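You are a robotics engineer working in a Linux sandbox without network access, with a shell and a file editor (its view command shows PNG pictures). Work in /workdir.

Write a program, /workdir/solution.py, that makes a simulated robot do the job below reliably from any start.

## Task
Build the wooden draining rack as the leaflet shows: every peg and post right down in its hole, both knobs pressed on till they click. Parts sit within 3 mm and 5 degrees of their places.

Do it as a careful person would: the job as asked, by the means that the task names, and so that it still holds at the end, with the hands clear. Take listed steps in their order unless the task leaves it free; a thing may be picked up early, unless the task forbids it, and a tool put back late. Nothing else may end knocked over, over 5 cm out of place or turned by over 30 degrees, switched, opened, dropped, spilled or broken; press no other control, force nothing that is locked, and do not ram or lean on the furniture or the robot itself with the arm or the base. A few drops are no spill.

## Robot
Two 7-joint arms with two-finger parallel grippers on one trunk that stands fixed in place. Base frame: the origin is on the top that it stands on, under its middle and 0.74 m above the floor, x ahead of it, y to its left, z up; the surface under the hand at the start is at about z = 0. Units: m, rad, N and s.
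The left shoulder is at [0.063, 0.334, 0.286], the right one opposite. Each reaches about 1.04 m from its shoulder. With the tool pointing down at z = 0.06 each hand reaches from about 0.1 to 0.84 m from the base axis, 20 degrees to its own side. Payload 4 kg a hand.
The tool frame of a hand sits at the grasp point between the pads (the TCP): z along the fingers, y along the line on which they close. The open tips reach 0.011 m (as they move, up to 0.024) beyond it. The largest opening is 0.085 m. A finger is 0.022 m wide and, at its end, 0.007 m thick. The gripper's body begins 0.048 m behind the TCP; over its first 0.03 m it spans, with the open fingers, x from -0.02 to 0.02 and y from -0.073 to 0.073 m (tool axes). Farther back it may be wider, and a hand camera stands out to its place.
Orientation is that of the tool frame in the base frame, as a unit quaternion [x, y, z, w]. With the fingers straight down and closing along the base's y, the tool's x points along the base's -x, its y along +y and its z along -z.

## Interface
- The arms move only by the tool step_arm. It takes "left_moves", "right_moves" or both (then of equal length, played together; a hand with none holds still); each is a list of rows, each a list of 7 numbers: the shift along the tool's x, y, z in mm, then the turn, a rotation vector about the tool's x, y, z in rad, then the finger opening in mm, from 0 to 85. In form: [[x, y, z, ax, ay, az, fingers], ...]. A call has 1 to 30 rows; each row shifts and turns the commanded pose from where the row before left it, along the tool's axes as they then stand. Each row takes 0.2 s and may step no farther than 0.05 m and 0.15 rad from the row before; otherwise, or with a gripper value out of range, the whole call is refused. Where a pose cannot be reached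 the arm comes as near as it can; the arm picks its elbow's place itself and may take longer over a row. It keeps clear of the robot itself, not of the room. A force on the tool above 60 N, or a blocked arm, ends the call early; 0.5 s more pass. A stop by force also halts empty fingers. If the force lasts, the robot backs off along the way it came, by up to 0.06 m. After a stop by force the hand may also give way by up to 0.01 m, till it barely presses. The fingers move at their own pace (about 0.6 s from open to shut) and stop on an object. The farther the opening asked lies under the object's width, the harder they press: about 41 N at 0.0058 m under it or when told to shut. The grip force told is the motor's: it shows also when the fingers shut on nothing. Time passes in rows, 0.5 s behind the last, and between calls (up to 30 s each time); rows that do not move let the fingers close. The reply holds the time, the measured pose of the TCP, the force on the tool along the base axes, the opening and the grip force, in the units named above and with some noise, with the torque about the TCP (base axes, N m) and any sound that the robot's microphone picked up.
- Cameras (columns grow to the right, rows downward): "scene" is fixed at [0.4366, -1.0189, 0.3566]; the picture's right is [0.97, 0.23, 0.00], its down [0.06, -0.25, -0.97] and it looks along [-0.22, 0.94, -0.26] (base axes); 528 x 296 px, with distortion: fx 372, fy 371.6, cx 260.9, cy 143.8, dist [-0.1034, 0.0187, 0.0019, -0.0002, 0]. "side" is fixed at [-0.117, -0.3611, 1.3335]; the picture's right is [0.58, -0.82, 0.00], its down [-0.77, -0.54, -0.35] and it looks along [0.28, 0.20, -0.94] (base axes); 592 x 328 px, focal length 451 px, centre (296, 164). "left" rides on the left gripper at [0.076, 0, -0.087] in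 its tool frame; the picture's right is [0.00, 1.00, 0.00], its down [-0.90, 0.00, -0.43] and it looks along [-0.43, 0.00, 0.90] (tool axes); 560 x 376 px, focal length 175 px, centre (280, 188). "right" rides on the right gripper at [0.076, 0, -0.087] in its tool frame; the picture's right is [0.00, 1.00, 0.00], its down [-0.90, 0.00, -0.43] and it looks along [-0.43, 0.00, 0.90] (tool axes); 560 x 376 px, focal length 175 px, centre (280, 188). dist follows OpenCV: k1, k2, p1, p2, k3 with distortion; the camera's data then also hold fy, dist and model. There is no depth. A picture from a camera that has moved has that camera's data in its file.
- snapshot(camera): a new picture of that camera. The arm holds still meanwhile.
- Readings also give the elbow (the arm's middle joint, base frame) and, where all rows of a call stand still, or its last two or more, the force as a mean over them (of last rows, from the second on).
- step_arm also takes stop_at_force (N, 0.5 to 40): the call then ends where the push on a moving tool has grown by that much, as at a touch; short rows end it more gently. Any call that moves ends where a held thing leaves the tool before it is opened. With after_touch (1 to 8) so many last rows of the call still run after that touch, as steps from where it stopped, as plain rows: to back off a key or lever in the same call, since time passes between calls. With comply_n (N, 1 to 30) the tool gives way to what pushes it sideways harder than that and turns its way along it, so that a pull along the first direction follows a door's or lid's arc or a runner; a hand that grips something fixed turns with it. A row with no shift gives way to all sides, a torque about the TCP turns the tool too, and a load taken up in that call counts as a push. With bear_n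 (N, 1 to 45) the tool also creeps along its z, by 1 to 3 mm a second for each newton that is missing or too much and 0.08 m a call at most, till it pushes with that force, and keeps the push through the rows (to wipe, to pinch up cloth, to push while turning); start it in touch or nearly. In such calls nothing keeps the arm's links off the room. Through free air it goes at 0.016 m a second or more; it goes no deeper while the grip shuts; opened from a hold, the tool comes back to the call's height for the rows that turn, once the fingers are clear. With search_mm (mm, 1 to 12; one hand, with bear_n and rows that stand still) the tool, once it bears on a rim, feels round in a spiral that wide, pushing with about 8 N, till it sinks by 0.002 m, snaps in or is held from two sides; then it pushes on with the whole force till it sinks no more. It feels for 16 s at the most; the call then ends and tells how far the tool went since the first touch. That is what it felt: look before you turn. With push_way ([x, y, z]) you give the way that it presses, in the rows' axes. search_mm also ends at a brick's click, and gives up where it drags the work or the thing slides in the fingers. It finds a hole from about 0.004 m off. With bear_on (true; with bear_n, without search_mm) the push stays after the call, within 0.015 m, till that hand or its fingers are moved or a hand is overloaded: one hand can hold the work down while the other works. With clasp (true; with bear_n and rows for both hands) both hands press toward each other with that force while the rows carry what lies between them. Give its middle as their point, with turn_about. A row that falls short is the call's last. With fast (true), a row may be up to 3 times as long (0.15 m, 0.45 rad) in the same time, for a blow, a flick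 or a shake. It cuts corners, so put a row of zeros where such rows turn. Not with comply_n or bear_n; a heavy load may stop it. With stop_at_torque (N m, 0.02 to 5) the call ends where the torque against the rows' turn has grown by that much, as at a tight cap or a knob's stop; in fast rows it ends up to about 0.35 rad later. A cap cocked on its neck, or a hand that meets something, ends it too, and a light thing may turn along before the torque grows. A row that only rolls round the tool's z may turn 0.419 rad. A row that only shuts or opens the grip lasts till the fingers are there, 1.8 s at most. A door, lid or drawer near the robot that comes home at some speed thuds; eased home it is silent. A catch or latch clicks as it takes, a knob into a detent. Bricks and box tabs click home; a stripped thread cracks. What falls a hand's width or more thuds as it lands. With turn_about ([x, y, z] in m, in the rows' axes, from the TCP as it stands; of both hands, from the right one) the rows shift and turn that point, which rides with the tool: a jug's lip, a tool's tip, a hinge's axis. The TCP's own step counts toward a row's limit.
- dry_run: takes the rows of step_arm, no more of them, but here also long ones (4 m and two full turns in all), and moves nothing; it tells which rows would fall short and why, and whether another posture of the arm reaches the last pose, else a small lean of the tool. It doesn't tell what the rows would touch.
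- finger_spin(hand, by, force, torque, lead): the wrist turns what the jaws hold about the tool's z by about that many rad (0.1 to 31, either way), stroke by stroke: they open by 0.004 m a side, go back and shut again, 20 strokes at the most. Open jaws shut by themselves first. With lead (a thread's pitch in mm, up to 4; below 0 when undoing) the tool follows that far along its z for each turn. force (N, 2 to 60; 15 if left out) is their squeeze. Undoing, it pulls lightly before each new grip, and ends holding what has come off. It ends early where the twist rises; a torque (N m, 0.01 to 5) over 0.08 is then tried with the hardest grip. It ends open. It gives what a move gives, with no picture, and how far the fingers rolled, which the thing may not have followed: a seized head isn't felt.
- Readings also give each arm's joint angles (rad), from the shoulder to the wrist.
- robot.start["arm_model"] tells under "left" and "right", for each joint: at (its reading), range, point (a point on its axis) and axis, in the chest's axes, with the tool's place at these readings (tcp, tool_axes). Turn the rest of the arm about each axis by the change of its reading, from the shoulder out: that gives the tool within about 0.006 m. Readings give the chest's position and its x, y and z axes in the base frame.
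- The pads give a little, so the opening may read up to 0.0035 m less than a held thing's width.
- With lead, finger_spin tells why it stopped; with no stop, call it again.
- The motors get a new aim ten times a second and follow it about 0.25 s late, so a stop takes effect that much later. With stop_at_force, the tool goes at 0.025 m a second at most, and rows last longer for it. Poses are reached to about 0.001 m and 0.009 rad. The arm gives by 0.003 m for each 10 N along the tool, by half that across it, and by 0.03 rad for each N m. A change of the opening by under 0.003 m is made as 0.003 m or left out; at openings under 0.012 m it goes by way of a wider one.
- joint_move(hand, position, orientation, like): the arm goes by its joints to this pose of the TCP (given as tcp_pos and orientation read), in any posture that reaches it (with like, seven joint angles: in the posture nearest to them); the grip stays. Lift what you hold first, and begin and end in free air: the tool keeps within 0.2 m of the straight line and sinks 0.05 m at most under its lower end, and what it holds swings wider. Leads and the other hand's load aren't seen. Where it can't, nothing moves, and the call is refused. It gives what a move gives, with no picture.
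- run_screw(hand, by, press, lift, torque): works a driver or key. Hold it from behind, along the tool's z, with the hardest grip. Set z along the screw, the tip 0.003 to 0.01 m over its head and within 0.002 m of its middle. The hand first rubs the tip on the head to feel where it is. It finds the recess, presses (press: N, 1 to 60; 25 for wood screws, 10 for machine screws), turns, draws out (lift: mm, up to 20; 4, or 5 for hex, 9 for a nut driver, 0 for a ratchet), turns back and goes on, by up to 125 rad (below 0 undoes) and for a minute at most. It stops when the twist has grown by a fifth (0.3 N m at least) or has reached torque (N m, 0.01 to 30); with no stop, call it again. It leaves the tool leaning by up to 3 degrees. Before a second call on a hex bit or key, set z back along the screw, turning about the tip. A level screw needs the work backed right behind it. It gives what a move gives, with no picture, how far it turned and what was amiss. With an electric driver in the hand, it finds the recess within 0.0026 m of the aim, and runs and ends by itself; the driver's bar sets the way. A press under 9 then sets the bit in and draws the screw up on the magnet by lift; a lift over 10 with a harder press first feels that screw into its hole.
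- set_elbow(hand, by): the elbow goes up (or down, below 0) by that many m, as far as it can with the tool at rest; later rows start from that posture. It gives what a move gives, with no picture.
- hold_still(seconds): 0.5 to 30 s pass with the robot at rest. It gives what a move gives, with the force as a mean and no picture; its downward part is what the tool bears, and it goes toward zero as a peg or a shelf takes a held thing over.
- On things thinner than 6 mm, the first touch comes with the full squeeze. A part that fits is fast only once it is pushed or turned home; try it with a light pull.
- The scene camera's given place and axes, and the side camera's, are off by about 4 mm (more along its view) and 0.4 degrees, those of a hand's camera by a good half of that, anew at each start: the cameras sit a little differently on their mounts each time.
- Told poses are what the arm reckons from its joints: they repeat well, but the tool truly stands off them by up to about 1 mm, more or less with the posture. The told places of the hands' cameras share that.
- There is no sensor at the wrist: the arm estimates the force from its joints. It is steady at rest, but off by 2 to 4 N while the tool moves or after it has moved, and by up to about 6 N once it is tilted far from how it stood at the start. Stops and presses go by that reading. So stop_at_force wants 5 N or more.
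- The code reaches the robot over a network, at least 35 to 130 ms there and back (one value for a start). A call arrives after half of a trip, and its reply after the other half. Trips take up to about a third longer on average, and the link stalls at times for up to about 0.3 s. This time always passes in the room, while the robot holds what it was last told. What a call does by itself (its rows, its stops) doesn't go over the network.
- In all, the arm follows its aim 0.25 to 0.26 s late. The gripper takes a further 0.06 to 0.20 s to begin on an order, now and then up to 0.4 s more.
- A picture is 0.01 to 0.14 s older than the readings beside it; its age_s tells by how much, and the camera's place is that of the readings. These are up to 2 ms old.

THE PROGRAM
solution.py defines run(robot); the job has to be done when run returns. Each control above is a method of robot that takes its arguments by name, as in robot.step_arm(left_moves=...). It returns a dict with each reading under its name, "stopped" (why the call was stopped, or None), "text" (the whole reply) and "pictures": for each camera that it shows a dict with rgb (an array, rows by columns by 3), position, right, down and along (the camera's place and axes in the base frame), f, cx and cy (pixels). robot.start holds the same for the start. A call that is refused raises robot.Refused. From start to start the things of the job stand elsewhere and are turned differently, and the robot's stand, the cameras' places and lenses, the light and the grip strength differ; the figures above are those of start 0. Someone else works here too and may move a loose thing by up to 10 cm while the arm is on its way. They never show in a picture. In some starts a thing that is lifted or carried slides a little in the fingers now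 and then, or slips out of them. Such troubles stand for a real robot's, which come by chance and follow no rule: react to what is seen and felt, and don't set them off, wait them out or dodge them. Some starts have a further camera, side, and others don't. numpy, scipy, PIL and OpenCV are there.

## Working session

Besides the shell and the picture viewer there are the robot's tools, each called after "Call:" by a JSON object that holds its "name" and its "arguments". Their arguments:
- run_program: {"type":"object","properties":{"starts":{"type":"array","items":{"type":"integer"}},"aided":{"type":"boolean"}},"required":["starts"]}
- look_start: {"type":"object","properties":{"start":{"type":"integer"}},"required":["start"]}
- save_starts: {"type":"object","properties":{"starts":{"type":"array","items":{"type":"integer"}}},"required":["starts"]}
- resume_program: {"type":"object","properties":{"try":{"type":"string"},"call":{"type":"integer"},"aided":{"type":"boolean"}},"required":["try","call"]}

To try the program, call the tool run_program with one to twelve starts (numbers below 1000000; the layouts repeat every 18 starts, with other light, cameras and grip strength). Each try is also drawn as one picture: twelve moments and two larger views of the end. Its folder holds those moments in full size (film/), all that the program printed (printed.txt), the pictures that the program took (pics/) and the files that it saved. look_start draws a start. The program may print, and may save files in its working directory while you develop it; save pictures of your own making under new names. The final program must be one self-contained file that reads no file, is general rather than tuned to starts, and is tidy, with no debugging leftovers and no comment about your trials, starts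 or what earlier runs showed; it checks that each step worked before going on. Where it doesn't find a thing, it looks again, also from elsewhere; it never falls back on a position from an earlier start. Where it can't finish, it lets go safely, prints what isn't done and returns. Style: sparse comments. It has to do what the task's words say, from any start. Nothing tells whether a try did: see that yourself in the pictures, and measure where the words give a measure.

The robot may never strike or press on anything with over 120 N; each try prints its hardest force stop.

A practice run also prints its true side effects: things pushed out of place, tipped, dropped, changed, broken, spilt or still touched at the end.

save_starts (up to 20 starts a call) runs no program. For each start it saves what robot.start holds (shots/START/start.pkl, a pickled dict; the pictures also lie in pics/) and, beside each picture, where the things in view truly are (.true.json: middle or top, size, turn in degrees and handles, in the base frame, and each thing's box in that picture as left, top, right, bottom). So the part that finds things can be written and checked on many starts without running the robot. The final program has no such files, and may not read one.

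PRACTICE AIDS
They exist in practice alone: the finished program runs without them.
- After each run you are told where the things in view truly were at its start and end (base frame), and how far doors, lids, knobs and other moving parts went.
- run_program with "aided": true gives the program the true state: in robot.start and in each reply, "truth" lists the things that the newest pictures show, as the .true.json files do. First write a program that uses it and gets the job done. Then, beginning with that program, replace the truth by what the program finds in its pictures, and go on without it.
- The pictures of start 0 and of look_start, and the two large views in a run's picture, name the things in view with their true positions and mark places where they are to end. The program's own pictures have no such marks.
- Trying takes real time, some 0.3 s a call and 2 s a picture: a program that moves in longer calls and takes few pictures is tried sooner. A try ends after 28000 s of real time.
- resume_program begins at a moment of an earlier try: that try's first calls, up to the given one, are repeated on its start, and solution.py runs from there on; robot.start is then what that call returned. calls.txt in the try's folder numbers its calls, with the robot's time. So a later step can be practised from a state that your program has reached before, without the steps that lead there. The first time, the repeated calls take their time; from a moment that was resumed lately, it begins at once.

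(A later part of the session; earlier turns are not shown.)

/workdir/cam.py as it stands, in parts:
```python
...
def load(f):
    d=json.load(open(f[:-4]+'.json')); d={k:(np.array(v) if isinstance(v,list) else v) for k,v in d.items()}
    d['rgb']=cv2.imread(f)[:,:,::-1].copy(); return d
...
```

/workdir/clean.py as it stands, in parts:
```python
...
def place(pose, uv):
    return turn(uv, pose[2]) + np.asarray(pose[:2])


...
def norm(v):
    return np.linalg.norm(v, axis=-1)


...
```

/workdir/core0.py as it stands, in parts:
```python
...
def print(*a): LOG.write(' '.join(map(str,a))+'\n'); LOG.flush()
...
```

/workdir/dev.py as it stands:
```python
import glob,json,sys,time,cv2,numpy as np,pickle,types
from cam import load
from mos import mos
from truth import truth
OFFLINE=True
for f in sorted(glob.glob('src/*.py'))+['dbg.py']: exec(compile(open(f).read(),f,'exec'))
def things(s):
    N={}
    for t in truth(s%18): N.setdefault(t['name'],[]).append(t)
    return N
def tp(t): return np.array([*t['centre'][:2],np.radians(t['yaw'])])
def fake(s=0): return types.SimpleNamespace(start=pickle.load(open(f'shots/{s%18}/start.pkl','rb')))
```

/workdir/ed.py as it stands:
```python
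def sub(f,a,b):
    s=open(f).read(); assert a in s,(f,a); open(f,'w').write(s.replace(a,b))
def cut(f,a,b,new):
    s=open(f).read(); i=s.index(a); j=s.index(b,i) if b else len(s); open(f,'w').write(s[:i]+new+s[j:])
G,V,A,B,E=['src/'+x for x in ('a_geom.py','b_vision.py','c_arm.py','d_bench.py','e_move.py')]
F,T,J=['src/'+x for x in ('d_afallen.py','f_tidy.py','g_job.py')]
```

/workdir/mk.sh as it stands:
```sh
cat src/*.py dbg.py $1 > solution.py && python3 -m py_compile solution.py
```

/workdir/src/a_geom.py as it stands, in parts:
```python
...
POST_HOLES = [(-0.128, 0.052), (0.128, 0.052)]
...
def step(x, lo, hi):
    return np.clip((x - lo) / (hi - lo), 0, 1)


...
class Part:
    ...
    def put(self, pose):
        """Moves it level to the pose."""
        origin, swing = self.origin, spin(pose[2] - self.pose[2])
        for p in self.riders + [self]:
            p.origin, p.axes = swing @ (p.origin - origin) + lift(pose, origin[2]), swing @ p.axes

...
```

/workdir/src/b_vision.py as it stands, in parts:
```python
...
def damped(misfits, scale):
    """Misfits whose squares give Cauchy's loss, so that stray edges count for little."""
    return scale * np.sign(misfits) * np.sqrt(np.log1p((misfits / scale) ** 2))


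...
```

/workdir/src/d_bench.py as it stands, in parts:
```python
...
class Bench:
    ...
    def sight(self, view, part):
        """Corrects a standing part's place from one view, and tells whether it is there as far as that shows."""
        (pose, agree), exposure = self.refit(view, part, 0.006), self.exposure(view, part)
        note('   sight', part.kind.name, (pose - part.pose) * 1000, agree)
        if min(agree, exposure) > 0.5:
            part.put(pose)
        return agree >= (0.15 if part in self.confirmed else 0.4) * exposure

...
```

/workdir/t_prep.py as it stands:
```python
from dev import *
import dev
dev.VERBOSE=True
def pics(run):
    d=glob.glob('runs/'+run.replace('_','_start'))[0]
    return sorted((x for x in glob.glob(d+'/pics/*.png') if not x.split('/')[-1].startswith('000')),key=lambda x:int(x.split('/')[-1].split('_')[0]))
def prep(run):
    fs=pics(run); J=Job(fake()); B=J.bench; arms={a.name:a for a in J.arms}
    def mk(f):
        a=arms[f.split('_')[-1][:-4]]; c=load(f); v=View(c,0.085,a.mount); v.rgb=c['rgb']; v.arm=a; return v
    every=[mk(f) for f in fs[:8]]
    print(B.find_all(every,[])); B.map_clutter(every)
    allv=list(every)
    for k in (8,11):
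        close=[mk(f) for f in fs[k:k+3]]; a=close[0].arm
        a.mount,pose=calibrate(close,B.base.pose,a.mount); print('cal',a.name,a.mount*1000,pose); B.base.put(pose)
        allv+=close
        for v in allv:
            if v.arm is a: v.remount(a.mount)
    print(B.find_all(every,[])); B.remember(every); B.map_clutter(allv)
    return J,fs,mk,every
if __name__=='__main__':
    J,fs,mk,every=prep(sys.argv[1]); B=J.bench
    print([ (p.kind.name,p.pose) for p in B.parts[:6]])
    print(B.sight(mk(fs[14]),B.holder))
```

View /workdir/viz/a.png

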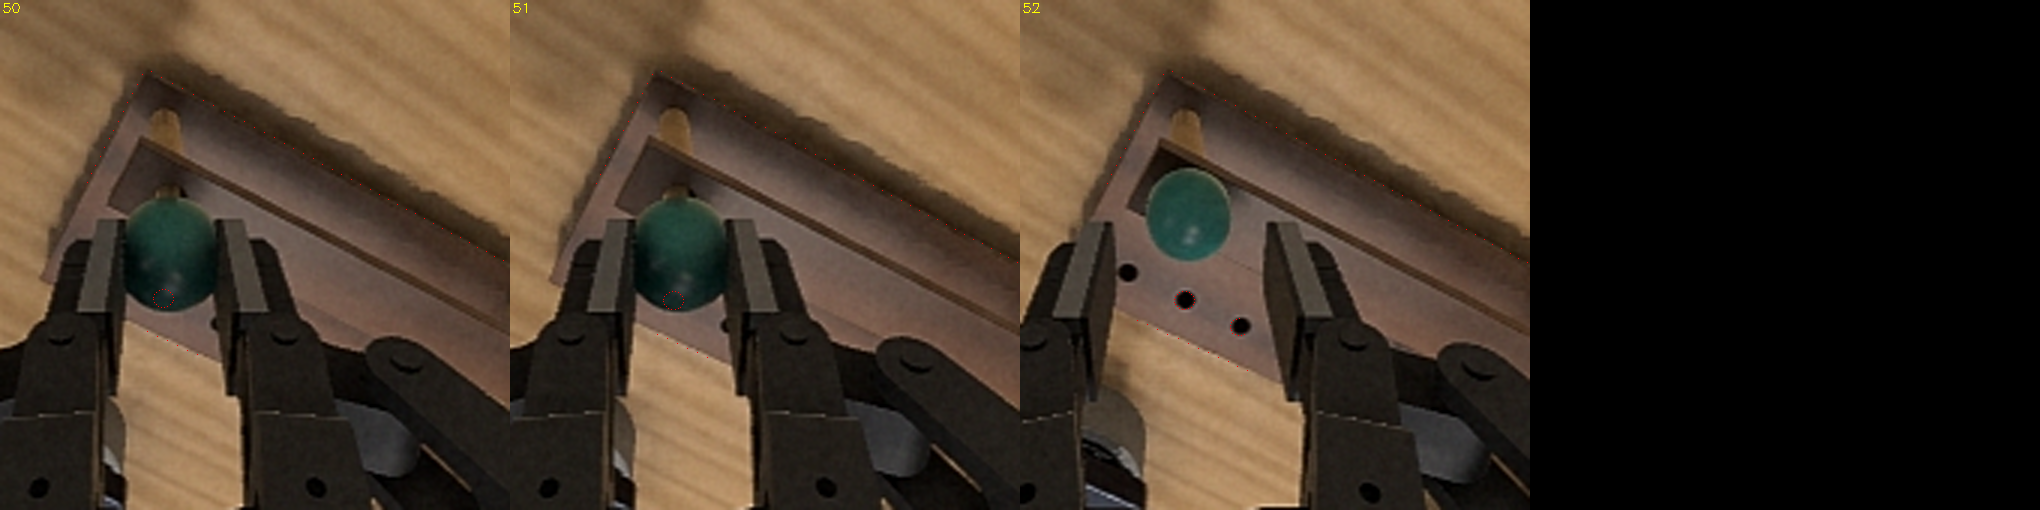

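```bash
cd /workdir && cat > /tmp/e.py <<'EOF'
from ed import *
sub(B, """        if min(agree, exposure) > 0.5:
            part.put(pose)
""", """        # The base seldom moves, and the edge of its shadow can pass for its own.
        leap = part is self.base and norm(place(pose, POST_HOLES) - place(part.pose, POST_HOLES)).max() > 0.0025
        if min(agree, exposure) > (0.8 if leap else 0.5):
            part.put(pose)
""")
EOF
PYTHONPATH=. python3 /tmp/e.py; cat > /tmp/t.py <<'EOF'
from dev import *
R=pickle.load(open('/tmp/sight0.pkl','rb'))+pickle.load(open('/tmp/sight1.pkl','rb'))
for r in R:
    p,a=r['plain'][:2]; e=norm(place(p,POST_HOLES)-place(r['ref'],POST_HOLES)).max()*1000
    if e>2.5 and min(a,r['exp'])>0.5: print(r['d'][5:],r['n'],r['load'],'%.1f %.2f %.2f'%(e,a,r['exp']),'OK' if min(a,r['exp'])>0.8 else 'rejected',end='; ')
EOF
PYTHONPATH=.:$PYTHONPATH python3 /tmp/t.py; cat src/f_tidy.py
```

```text
031_start529/ 87 peg 3.3 0.92 1.00 OK; 031_start539/ 92 pot 3.2 0.66 0.79 rejected; 031_start539/ 95 pot 2.6 0.56 0.75 rejected; 031_start552/ 89  3.0 0.95 1.00 OK; 031_start552/ 92 pot 2.9 0.84 0.81 OK; 031_start552/ 93 pot 3.9 0.76 0.70 rejected; 035_start1015/ 26  2.6 0.84 1.00 OK; 035_start1015/ 29 rail 3.4 0.91 1.00 OK; 035_start1015/ 30 rail 3.3 0.91 1.00 OK; 035_start1015/ 31  3.3 0.92 1.00 OK; 035_start1015/ 60 peg 3.0 0.95 1.00 OK; 035_start1015/ 61 peg 3.6 0.92 1.00 OK; 035_start1015/ 63  3.8 0.80 0.91 rejected; 035_start1015/ 66 peg 3.7 0.95 1.00 OK; 035_start1015/ 67 peg 3.5 0.95 1.00 OK; 035_start1015/ 69  3.6 0.95 1.00 OK; 035_start1015/ 72 peg 2.9 0.94 1.00 OK; 035_start1015/ 73 peg 3.2 0.97 1.00 OK; 035_start1015/ 75  3.4 0.99 1.00 OK; 035_start1015/ 78 peg 2.5 0.94 1.00 OK; 035_start1015/ 79 peg 3.2 0.97 1.00 OK; 035_start1015/ 81  3.3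 0.99 1.00 OK; 035_start1015/ 84 peg 2.9 0.93 1.00 OK; 035_start1015/ 85 peg 3.4 0.95 1.00 OK; 035_start1015/ 87  3.6 0.96 1.00 OK; 038_start2008/ 17 post 4.2 0.93 1.00 OK; 038_start2008/ 18 post 4.2 0.94 1.00 OK; 038_start2008/ 20  4.2 0.95 1.00 OK; 038_start2008/ 23 post 3.3 0.92 1.00 OK; 038_start2008/ 24 post 3.3 0.90 1.00 OK; 038_start2008/ 26  3.5 0.92 1.00 OK; 038_start2013/ 38 knob 3.2 0.98 1.00 OK; 038_start2013/ 39 knob 3.0 0.98 1.00 OK; 038_start2013/ 40  2.7 0.98 1.00 OK; 040_start2025/ 20  2.6 0.91 1.00 OK; 030_start527/ 45 peg 2.8 0.97 1.00 OK; 030_start527/ 47 peg 2.6 0.96 1.00 OK; 030_start527/ 48 peg 2.7 0.98 1.00 OK; 030_start527/ 50  2.7 0.97 1.00 OK; 030_start539/ 116 pot 2.5 0.60 0.65 rejected; 031_start534/ 34 knob 3.5 1.00 1.00 OK; 031_start534/ 35 knob 3.4 1.00 1.00 OK; 031_start534/ 36  3.1 1.00 1.00 OK; 031_start534/ 89  3.2 0.69 0.84 rejected; 031_start557/ 17 post 2.8 0.96 1.00 OK; 031_start557/ 18 post 2.9 0.96 1.00 OK; 031_start557/ 20  2.7 0.96 1.00 OK; 031_start557/ 23 post 2.7 0.94 1.00 OK; 031_start557/ 24 post 2.8 0.93 1.00 OK; 031_start557/ 26  2.9 0.90 1.00 OK; 031_start557/ 145 pot 2.5 0.54 0.68 rejected; 032_start1002/ 89  3.9 0.86 1.00 OK; 032_start1009/ 34 knob 3.3 0.94 1.00 OK; 032_start1009/ 35 knob 3.1 0.94 1.00 OK; 032_start1009/ 36  2.9 0.94 1.00 OK; 032_start1009/ 39 knob 3.0 0.80 1.00 rejected; 032_start1009/ 41  2.6 0.80 1.00 rejected; 032_start1009/ 44 peg 3.0 0.97 1.00 OK; 032_start1009/ 45 peg 2.9 0.99 1.00 OK; 032_start1009/ 47  2.9 0.99 1.00 OK; 032_start1011/ 17 post 2.7 0.74 0.55 rejected; 032_start1011/ 18 post 2.5 0.75 0.55 rejected; 032_start1011/ 20  2.6 0.88 1.00 OK; 032_start1011/ 129 pot 3.7 0.70 0.79 rejected; 032_start1011/ 130 pot 3.7 1.00 1.00 OK; 032_start1011/ 132 pot 3.7 1.00 1.00 OK; 032_start1011/ 133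 pot 3.9 1.00 1.00 OK; 032_start1011/ 135  3.4 1.00 0.71 rejected; 035_start1016/ 17 post 14.6 0.94 1.00 OK; 035_start1016/ 18 post 14.5 0.93 1.00 OK; 035_start1016/ 20  14.7 0.94 1.00 OK; 035_start1016/ 23 post 12.9 0.95 1.00 OK; 035_start1016/ 24 post 12.8 0.96 1.00 OK; 035_start1016/ 26  12.4 0.91 1.00 OK; 035_start1016/ 29 rail 11.6 0.89 1.00 OK; 035_start1016/ 30 rail 11.8 0.90 1.00 OK; 035_start1016/ 46 knob 3.5 0.76 0.94 rejected; 035_start1016/ 47 knob 3.8 0.79 0.99 rejected; 035_start1016/ 48  3.3 0.81 1.00 OK; 036_start1016/ 17 post 2.6 0.95 1.00 OK; 036_start1016/ 18 post 2.5 0.90 1.00 OK; 036_start1016/ 20  2.5 0.94 1.00 OK; 036_start1016/ 35 knob 2.7 0.86 1.00 OK; 036_start1016/ 36  2.9 0.87 1.00 OK; 

# ---------------------------------------------------------------- putting right what has fallen

GRIP_POINTS = {BAR: [(u, 0, BAR.grip) for u in (0, -0.06, 0.06, -0.12, 0.12)],
               PEG: [(0, 0, z) for z in (PEG.grip, 0.048, 0.011, 0.09)],
               POST: [(0, 0, z) for z in (POST.grip, 0.048, 0.011, 0.13)],
               POT: [(0, 0, z) for z in (POT.grip, 0.048)], KNOB: [(0, 0, KNOB.grip)]}


def settings(kind, corners, up, slack=0.0):
    """How a part, given in the tool frame, can be set on the table: quarter turns from upright, tilt, TCP height."""
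    turns = [(quarters, wrap(np.arctan2(-up[0], -up[2]) + quarters * np.pi / 2))
             for quarters in {BAR: (0,), PEG: (0, 2, 1, -1)}.get(kind, (0, 1, -1))]
    for quarters, tilt in [(1, 0.0)] if kind is KNOB and abs(up[1]) > 0.3 else turns:
        height = -(corners @ frame(0.0, tilt)[2]).min()
        if -1.1 - slack < tilt < 0.85 + slack and height + 0.02 * slack > gripper_depth(kind.width, tilt):
            yield quarters, tilt, height


def bother(part, pose):
    """What it costs to stand the part up again from this grasp."""
    axes = frame(*pose[3:])
    corners, cloud = ((part.at(p) - pose[:3]) @ axes for p in (part.kind.corners, part.kind.cloud))
    if (cloud[:, 2] < np.where(abs(cloud[:, 0]) < 0.026, -0.044, -0.075)).any():
        return np.inf
    up = part.axes[:, 2] @ axes
    relays = [quarters % 2 for quarters, _, _ in settings(part.kind, corners, up)]
    return 9 * min(relays, default=np.inf) + 3 * abs(up[1])


def way_out(nooks, sky, pose, opening, cargo):
    """A pose open to the sky that a straight, clear move from this one leads to, or None."""
    axes, back = frame(0.0, pose[4]), -pointing(pose[3], pose[4])
    hand = nooks.hand(opening, pose[4])
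    for way in (UP, back, lift(back, 0.05)):
        for distance in np.arange(0.012, 0.17, 0.012):
            out = pose + [*(distance * way / norm(way)), 0, 0]
            points = spread(np.vstack([hand, cargo @ axes.T]) if distance > 0.02 else hand, out[None])
            if nooks.overlap(points, 0.002)[0] > 0:
                break
            if distance > 0.02 and sky.overlap(points, 0.004)[0] < 0:
                return out


class Tidier(Mover):
    def grip(self, arm, part, opening):
        """Shuts the fingers on the part, which they draw into their middle."""
        arm.grip(0.0)
        if abs(arm.gap - part.kind.width + 0.001) > 0.003:
            arm.grip(opening)
            raise Trouble('the %s is not between the fingers' % part.kind.name, part)
        for stand in (self.bench.base, self.bench.holder):
            stand.riders = [p for p in stand.riders if p is not part]
        part.origin = part.origin - arm.axes[:, 1] * (arm.axes[:, 1] @ (part.middle - arm.tcp))
        arm.carry(part)

    def holds(self, part):
        """Clear grasps of a part that lies anyhow, after which it can be set down; the best come first."""
        kind, options = part.kind, []
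        any_side = kind is KNOB or part.lean < 0.05 and kind is not BAR
        psi = np.arctan2(-part.axes[0, 1], part.axes[1, 1]) + np.arange(0, 24, 1 if any_side else 12) * np.pi / 12
        pinch = kind.pinch if kind in (KNOB, POT, BAR) else 0.016
        for rank, point in enumerate(part.at(GRIP_POINTS[kind])):
            level = self.bench.level(point)
            nooks = self.bench.nooks(part, level)
            for arm, opening, tilt in itertools.product(self.arms, (kind.opening, kind.width + 0.008),
                                                        np.arange(-1.05, 0.61, 0.15)):
                rise = max(level + 0.001 + gripper_depth(kind.width, tilt) - pinch * np.cos(tilt) - point[2], 0)
                if rise > 0.008:
                    continue
                extra = 0.3 * rank + abs(tilt) + 200 * (kind.opening - opening) + (arm is not self.active)
                options += [(cost + extra + bother(part, pose), arm, opening, pose, nooks) for cost, pose in
                            self.stances(arm, nooks, opening, pinch * UP, tilt, point + rise * UP, psi, 4) if cost < 30]
        return sorted((o for o in options if o[0] < np.inf), key=lambda o: o[0])

    def take(self, part):
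        """Picks up a part that lies anyhow, and returns the arm, or None if no hand gets at it."""
        sky, refusals = self.bench.relief(part), 0
        for _, arm, opening, pose, nooks in self.holds(part)[:80]:
            out = way_out(nooks, sky, pose, opening, (part.at(part.kind.probes) - pose[:3]) @ frame(*pose[3:]))
            if out is None or refusals > 12:
                continue
            note('take', part.kind.name, _, arm.name, opening, pose, out)
            path = self.way(arm, out, opening, [pose])
            refusals += path is None
            if path is not None:
                self.fly(arm, path, opening)
                if arm.shift(pose[:3] - arm.tcp, 0.01, stop_at_force=8) and norm(arm.tcp - pose[:3]) > 0.004:
                    arm.shift(out[:3] - arm.tcp)
                    raise Trouble('the hand met something on its way to the %s' % part.kind.name, part)
                self.grip(arm, part, opening)
                arm.shift(0.002 * UP)
                arm.shift(out[:3] + 0.002 * UP - arm.tcp, 0.01, stop_at_force=20)
                return arm

    def set_down(self, arm):
        """Sets the held part on a free spot: upright if its grip allows, else laid so that it can be stood up next."""
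        part, relief, options = arm.load, self.bench.relief(arm.load), []
        kind, corners = part.kind, part.kind.corners @ arm.hold[1].T + arm.hold[0]
        middle = arm.hold[1] @ kind.middle + arm.hold[0]
        for (quarters, tilt, height), (room, xy) in itertools.product(settings(kind, corners, arm.hold[1][:, 2], 0.06),
                                                                      self.bench.free_spots(part)):
            target, headings = lift(xy, height + middle @ frame(0.0, tilt)[2]), [(0.0, None)]
            if quarters % 2:
                nexts = self.stances(arm, relief, kind.opening, 0.016 * UP, -0.9, target + 0.005 * UP, count=4)
                away = np.pi - np.arctan2(*(frame(0.0, tilt) @ arm.hold[1][:, 2])[1::-1])
                headings = [(42, None)] + [(12 + cost, [pose[3] + away]) for cost, pose in nexts]
            for extra, psi in headings:
                found = self.stances(arm, relief, kind.loose, middle, tilt, target, psi, 2, arm.cargo())
                options += [(cost + extra - 60 * room, pose) for cost, pose in found if cost < 30]
        for _, pose in sorted(options, key=lambda o: o[0])[:20]:
            note('set', kind.name, _, pose)
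            path = self.way(arm, raised(pose, 0.015), then=[pose])
            if path is not None:
                self.fly(arm, path)
                return self.let_go(arm)
        raise Trouble('there is no place to set the %s down' % kind.name)

    def let_go(self, arm):
        """Lowers the held part till something bears it, and lets go."""
        part = arm.load
        arm.shift(-(part.at(part.kind.corners)[:, 2].min() + 0.006) * UP, 0.002, stop_at_force=6)
        arm.carry(None)
        arm.grip(part.kind.loose)
        arm.shift(max(part.top + 0.04 - arm.tcp[2], 0.02) * UP, 0.015)

    def shoves(self, part, level, nooks):
        """Pushes that bring the part into the open, as start and stroke of the fingertips; the best come first."""
        spine, cloud, room = part.at(part.kind.probes), part.at(part.kind.cloud), self.bench.room(part, level)
        yaw = np.arctan2(*(spine[-1] - spine[0])[1::-1])
        on_edge, options = part.kind is BAR and part.lean > 1, []
        height = level + (0.018 if on_edge else np.clip(part.middle[2] - level - 0.003, 0.002, 0.012))
        for way in lift(heading(yaw + np.pi / 12 * np.array([6, 18] if on_edge else range(24))), 0.0):
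            across = np.cross(UP, way)
            behind = ((cloud - part.middle) @ way)[abs((cloud - part.middle) @ across) < 0.015].min() - 0.019
            for stroke in (0.03,) if on_edge else (0.03, 0.06, 0.1, 0.15):
                swept = np.vstack([spine + s * way for s in np.arange(0.012, stroke + 0.01, 0.006)])
                if nooks.overlap(swept, 0.002) > 0:
                    break
                gain = min(room[FINE.index(spine + stroke * way)].max(), 0.05) - 0.1 * stroke - 1e-5 * len(options)
                for aside in (0.0, -0.006, 0.006):
                    start = lift(part.middle + behind * way + aside * across, height)
                    options.append((gain, start, (stroke + 0.01) * way))
        return [o[1:] for o in sorted(options, key=lambda o: -o[0])]

    def shove(self, part):
        level = self.bench.level(part.middle)
        nooks, sky = self.bench.nooks(part, level), self.bench.relief(part)
        for start, stroke in self.shoves(part, level, nooks):
            psi, options = np.arctan2(stroke[1], stroke[0]) + np.arange(8) * np.pi / 4, []
            for arm, tilt in itertools.product(self.arms, np.arange(-0.9, 0.61, 0.15)):
                tip = finger_reach(0.0) * UP
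                point = start + (gripper_depth(0.0, tilt) - tip[2] * np.cos(tilt)) * UP
                options += [(cost + 2 * abs(tilt) + (arm is not self.active), arm, pose)
                            for cost, pose in self.stances(arm, nooks, 0.0, tip, tilt, point, psi, 4) if cost < 30]
            for _, arm, pose in sorted(options, key=lambda o: o[0]):
                lane = pose + np.linspace(0, 1, 12)[:, None] * np.r_[stroke, 0, 0]
                if nooks.overlap(spread(nooks.hand(0.0, pose[4]), lane), 0.002).max() > 0:
                    continue
                out = way_out(nooks, sky, pose, 0.0, NOTHING)
                path = None if out is None else self.way(arm, out, then=[pose, lane[-1]])
                if path is not None:
                    note('shove', part.kind.name, _, arm.name, pose, stroke)
                    self.fly(arm, path, 0.0)
                    arm.shift(pose[:3] - arm.tcp, 0.01, stop_at_force=8)
                    if norm(arm.tcp - pose[:3]) < 0.004:
                        arm.shift(stroke, 0.01, stop_at_force=10)
                        part.origin = part.origin + lift(arm.tcp - pose[:3], 0.0)
                        arm.shift(pose[:3] + 0.002 * UP - arm.tcp, 0.01, stop_at_force=12)
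                    arm.shift(out[:3] - arm.tcp, 0.01, stop_at_force=12)
                    return
        raise Lost('no hand gets at the %s' % part.kind.name)

    def tidy(self, part):
        """One step toward having the part stand free on the table. Returns the part that it moved."""
        bench = self.bench
        spine = part.at(part.kind.probes)
        near = {p: norm(spine[:, :2] - p.origin[:2]).min() - part.kind.width / 2 for p in bench.rods
                if p.kind is PEG and p is not part and p.lean < 0.05}
        blockers = sorted([p for p in near if near[p] < 0.05], key=near.get)
        if any(p in bench.base.riders for p in blockers):
            blockers = [p for p in bench.base.riders if p.kind is PEG][-1:]
        for thing in [part] + blockers:
            arm = self.take(thing)
            if arm:
                self.set_down(arm)
                return thing
        self.shove(part)
        return part
```

```bash
cd /workdir && cat > /tmp/e.py <<'EOF'
from ed import *
sub(B, """        leap = part is self.base and norm(place(pose, POST_HOLES) - place(part.pose, POST_HOLES)).max() > 0.0025
        if min(agree, exposure) > (0.8 if leap else 0.5):
""", """        leap = norm(place(pose, POST_HOLES) - place(part.pose, POST_HOLES)).max() * (part is self.base)
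        if min(agree, exposure) > 0.5 + 0.3 * step(leap, 0.002, 0.006):
""")
EOF
PYTHONPATH=. python3 /tmp/e.py; grep -n "def step" -A4 src/a_geom.py; grep -n "class Sheet" -A25 src/b_vision.py
sh mk.sh; cat sm.sh
```

```text
83:def step(x, lo, hi):
84-    return np.clip((x - lo) / (hi - lo), 0, 1)
85-
86-
87-def box(x, y, z):
279:class Sheet:
280-    """A grid over the table."""
281-
282-    def __init__(self, cell, x=(-0.15, 0.8), y=(-0.8, 0.75)):
283-        self.cell, self.origin = cell, np.array([x[0], y[0]])
284-        self.xy = np.stack(np.meshgrid(np.arange(*x, cell), np.arange(*y, cell), indexing='ij'), -1)
285-        self.shape = self.xy.shape[:2]
286-
287-    def index(self, xy):
288-        ij = np.round((np.asarray(xy)[..., :2] - self.origin) / self.cell).astype(int)
289-        return np.clip(ij[..., 0], 0, self.shape[0] - 1), np.clip(ij[..., 1], 0, self.shape[1] - 1)
290-
291-    def mosaic(self, views, layer, z):
292-        points = lift(self.xy, z)
293-        total, weight = np.zeros(self.shape), np.full(self.shape, 1e-3)
294-        for v in views:
295-            w = v.sees(points) * ((v.pos[2] - z) / norm(points - v.pos)) ** 4
296-            total += w * v.sample(getattr(v, layer), points)
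297-            weight += w
298-        return (total / weight).astype(np.float32)
299-
300-    def offsets(self, reach):
301-        n = int(reach / self.cell) + 1
302-        return np.stack(np.mgrid[-n:n + 1, -n:n + 1], -1) * self.cell
303-
304-    def disc(self, radius):
# summary of runs: retries per part, troubles
for d in runs/$1*; do echo "== $d $(grep -c 'look#' $d/log.txt) looks; pokes: $(awk '/lowered/{n++} /RESULT (post|peg|pot|rail|knob)/{printf "%s%d ", substr($2,1,2), n; n=0}' $d/log.txt) tamps $(grep -c 'RESULT tamp' $d/log.txt) swings $(grep -c '^swing' $d/log.txt) maxcost $(grep '^plan' $d/log.txt | awk '{if($3>m)m=$3} END{print m}') $(grep TROUBLE $d/log.txt | cut -c9-60 | tr '\n' ';')"; done
```

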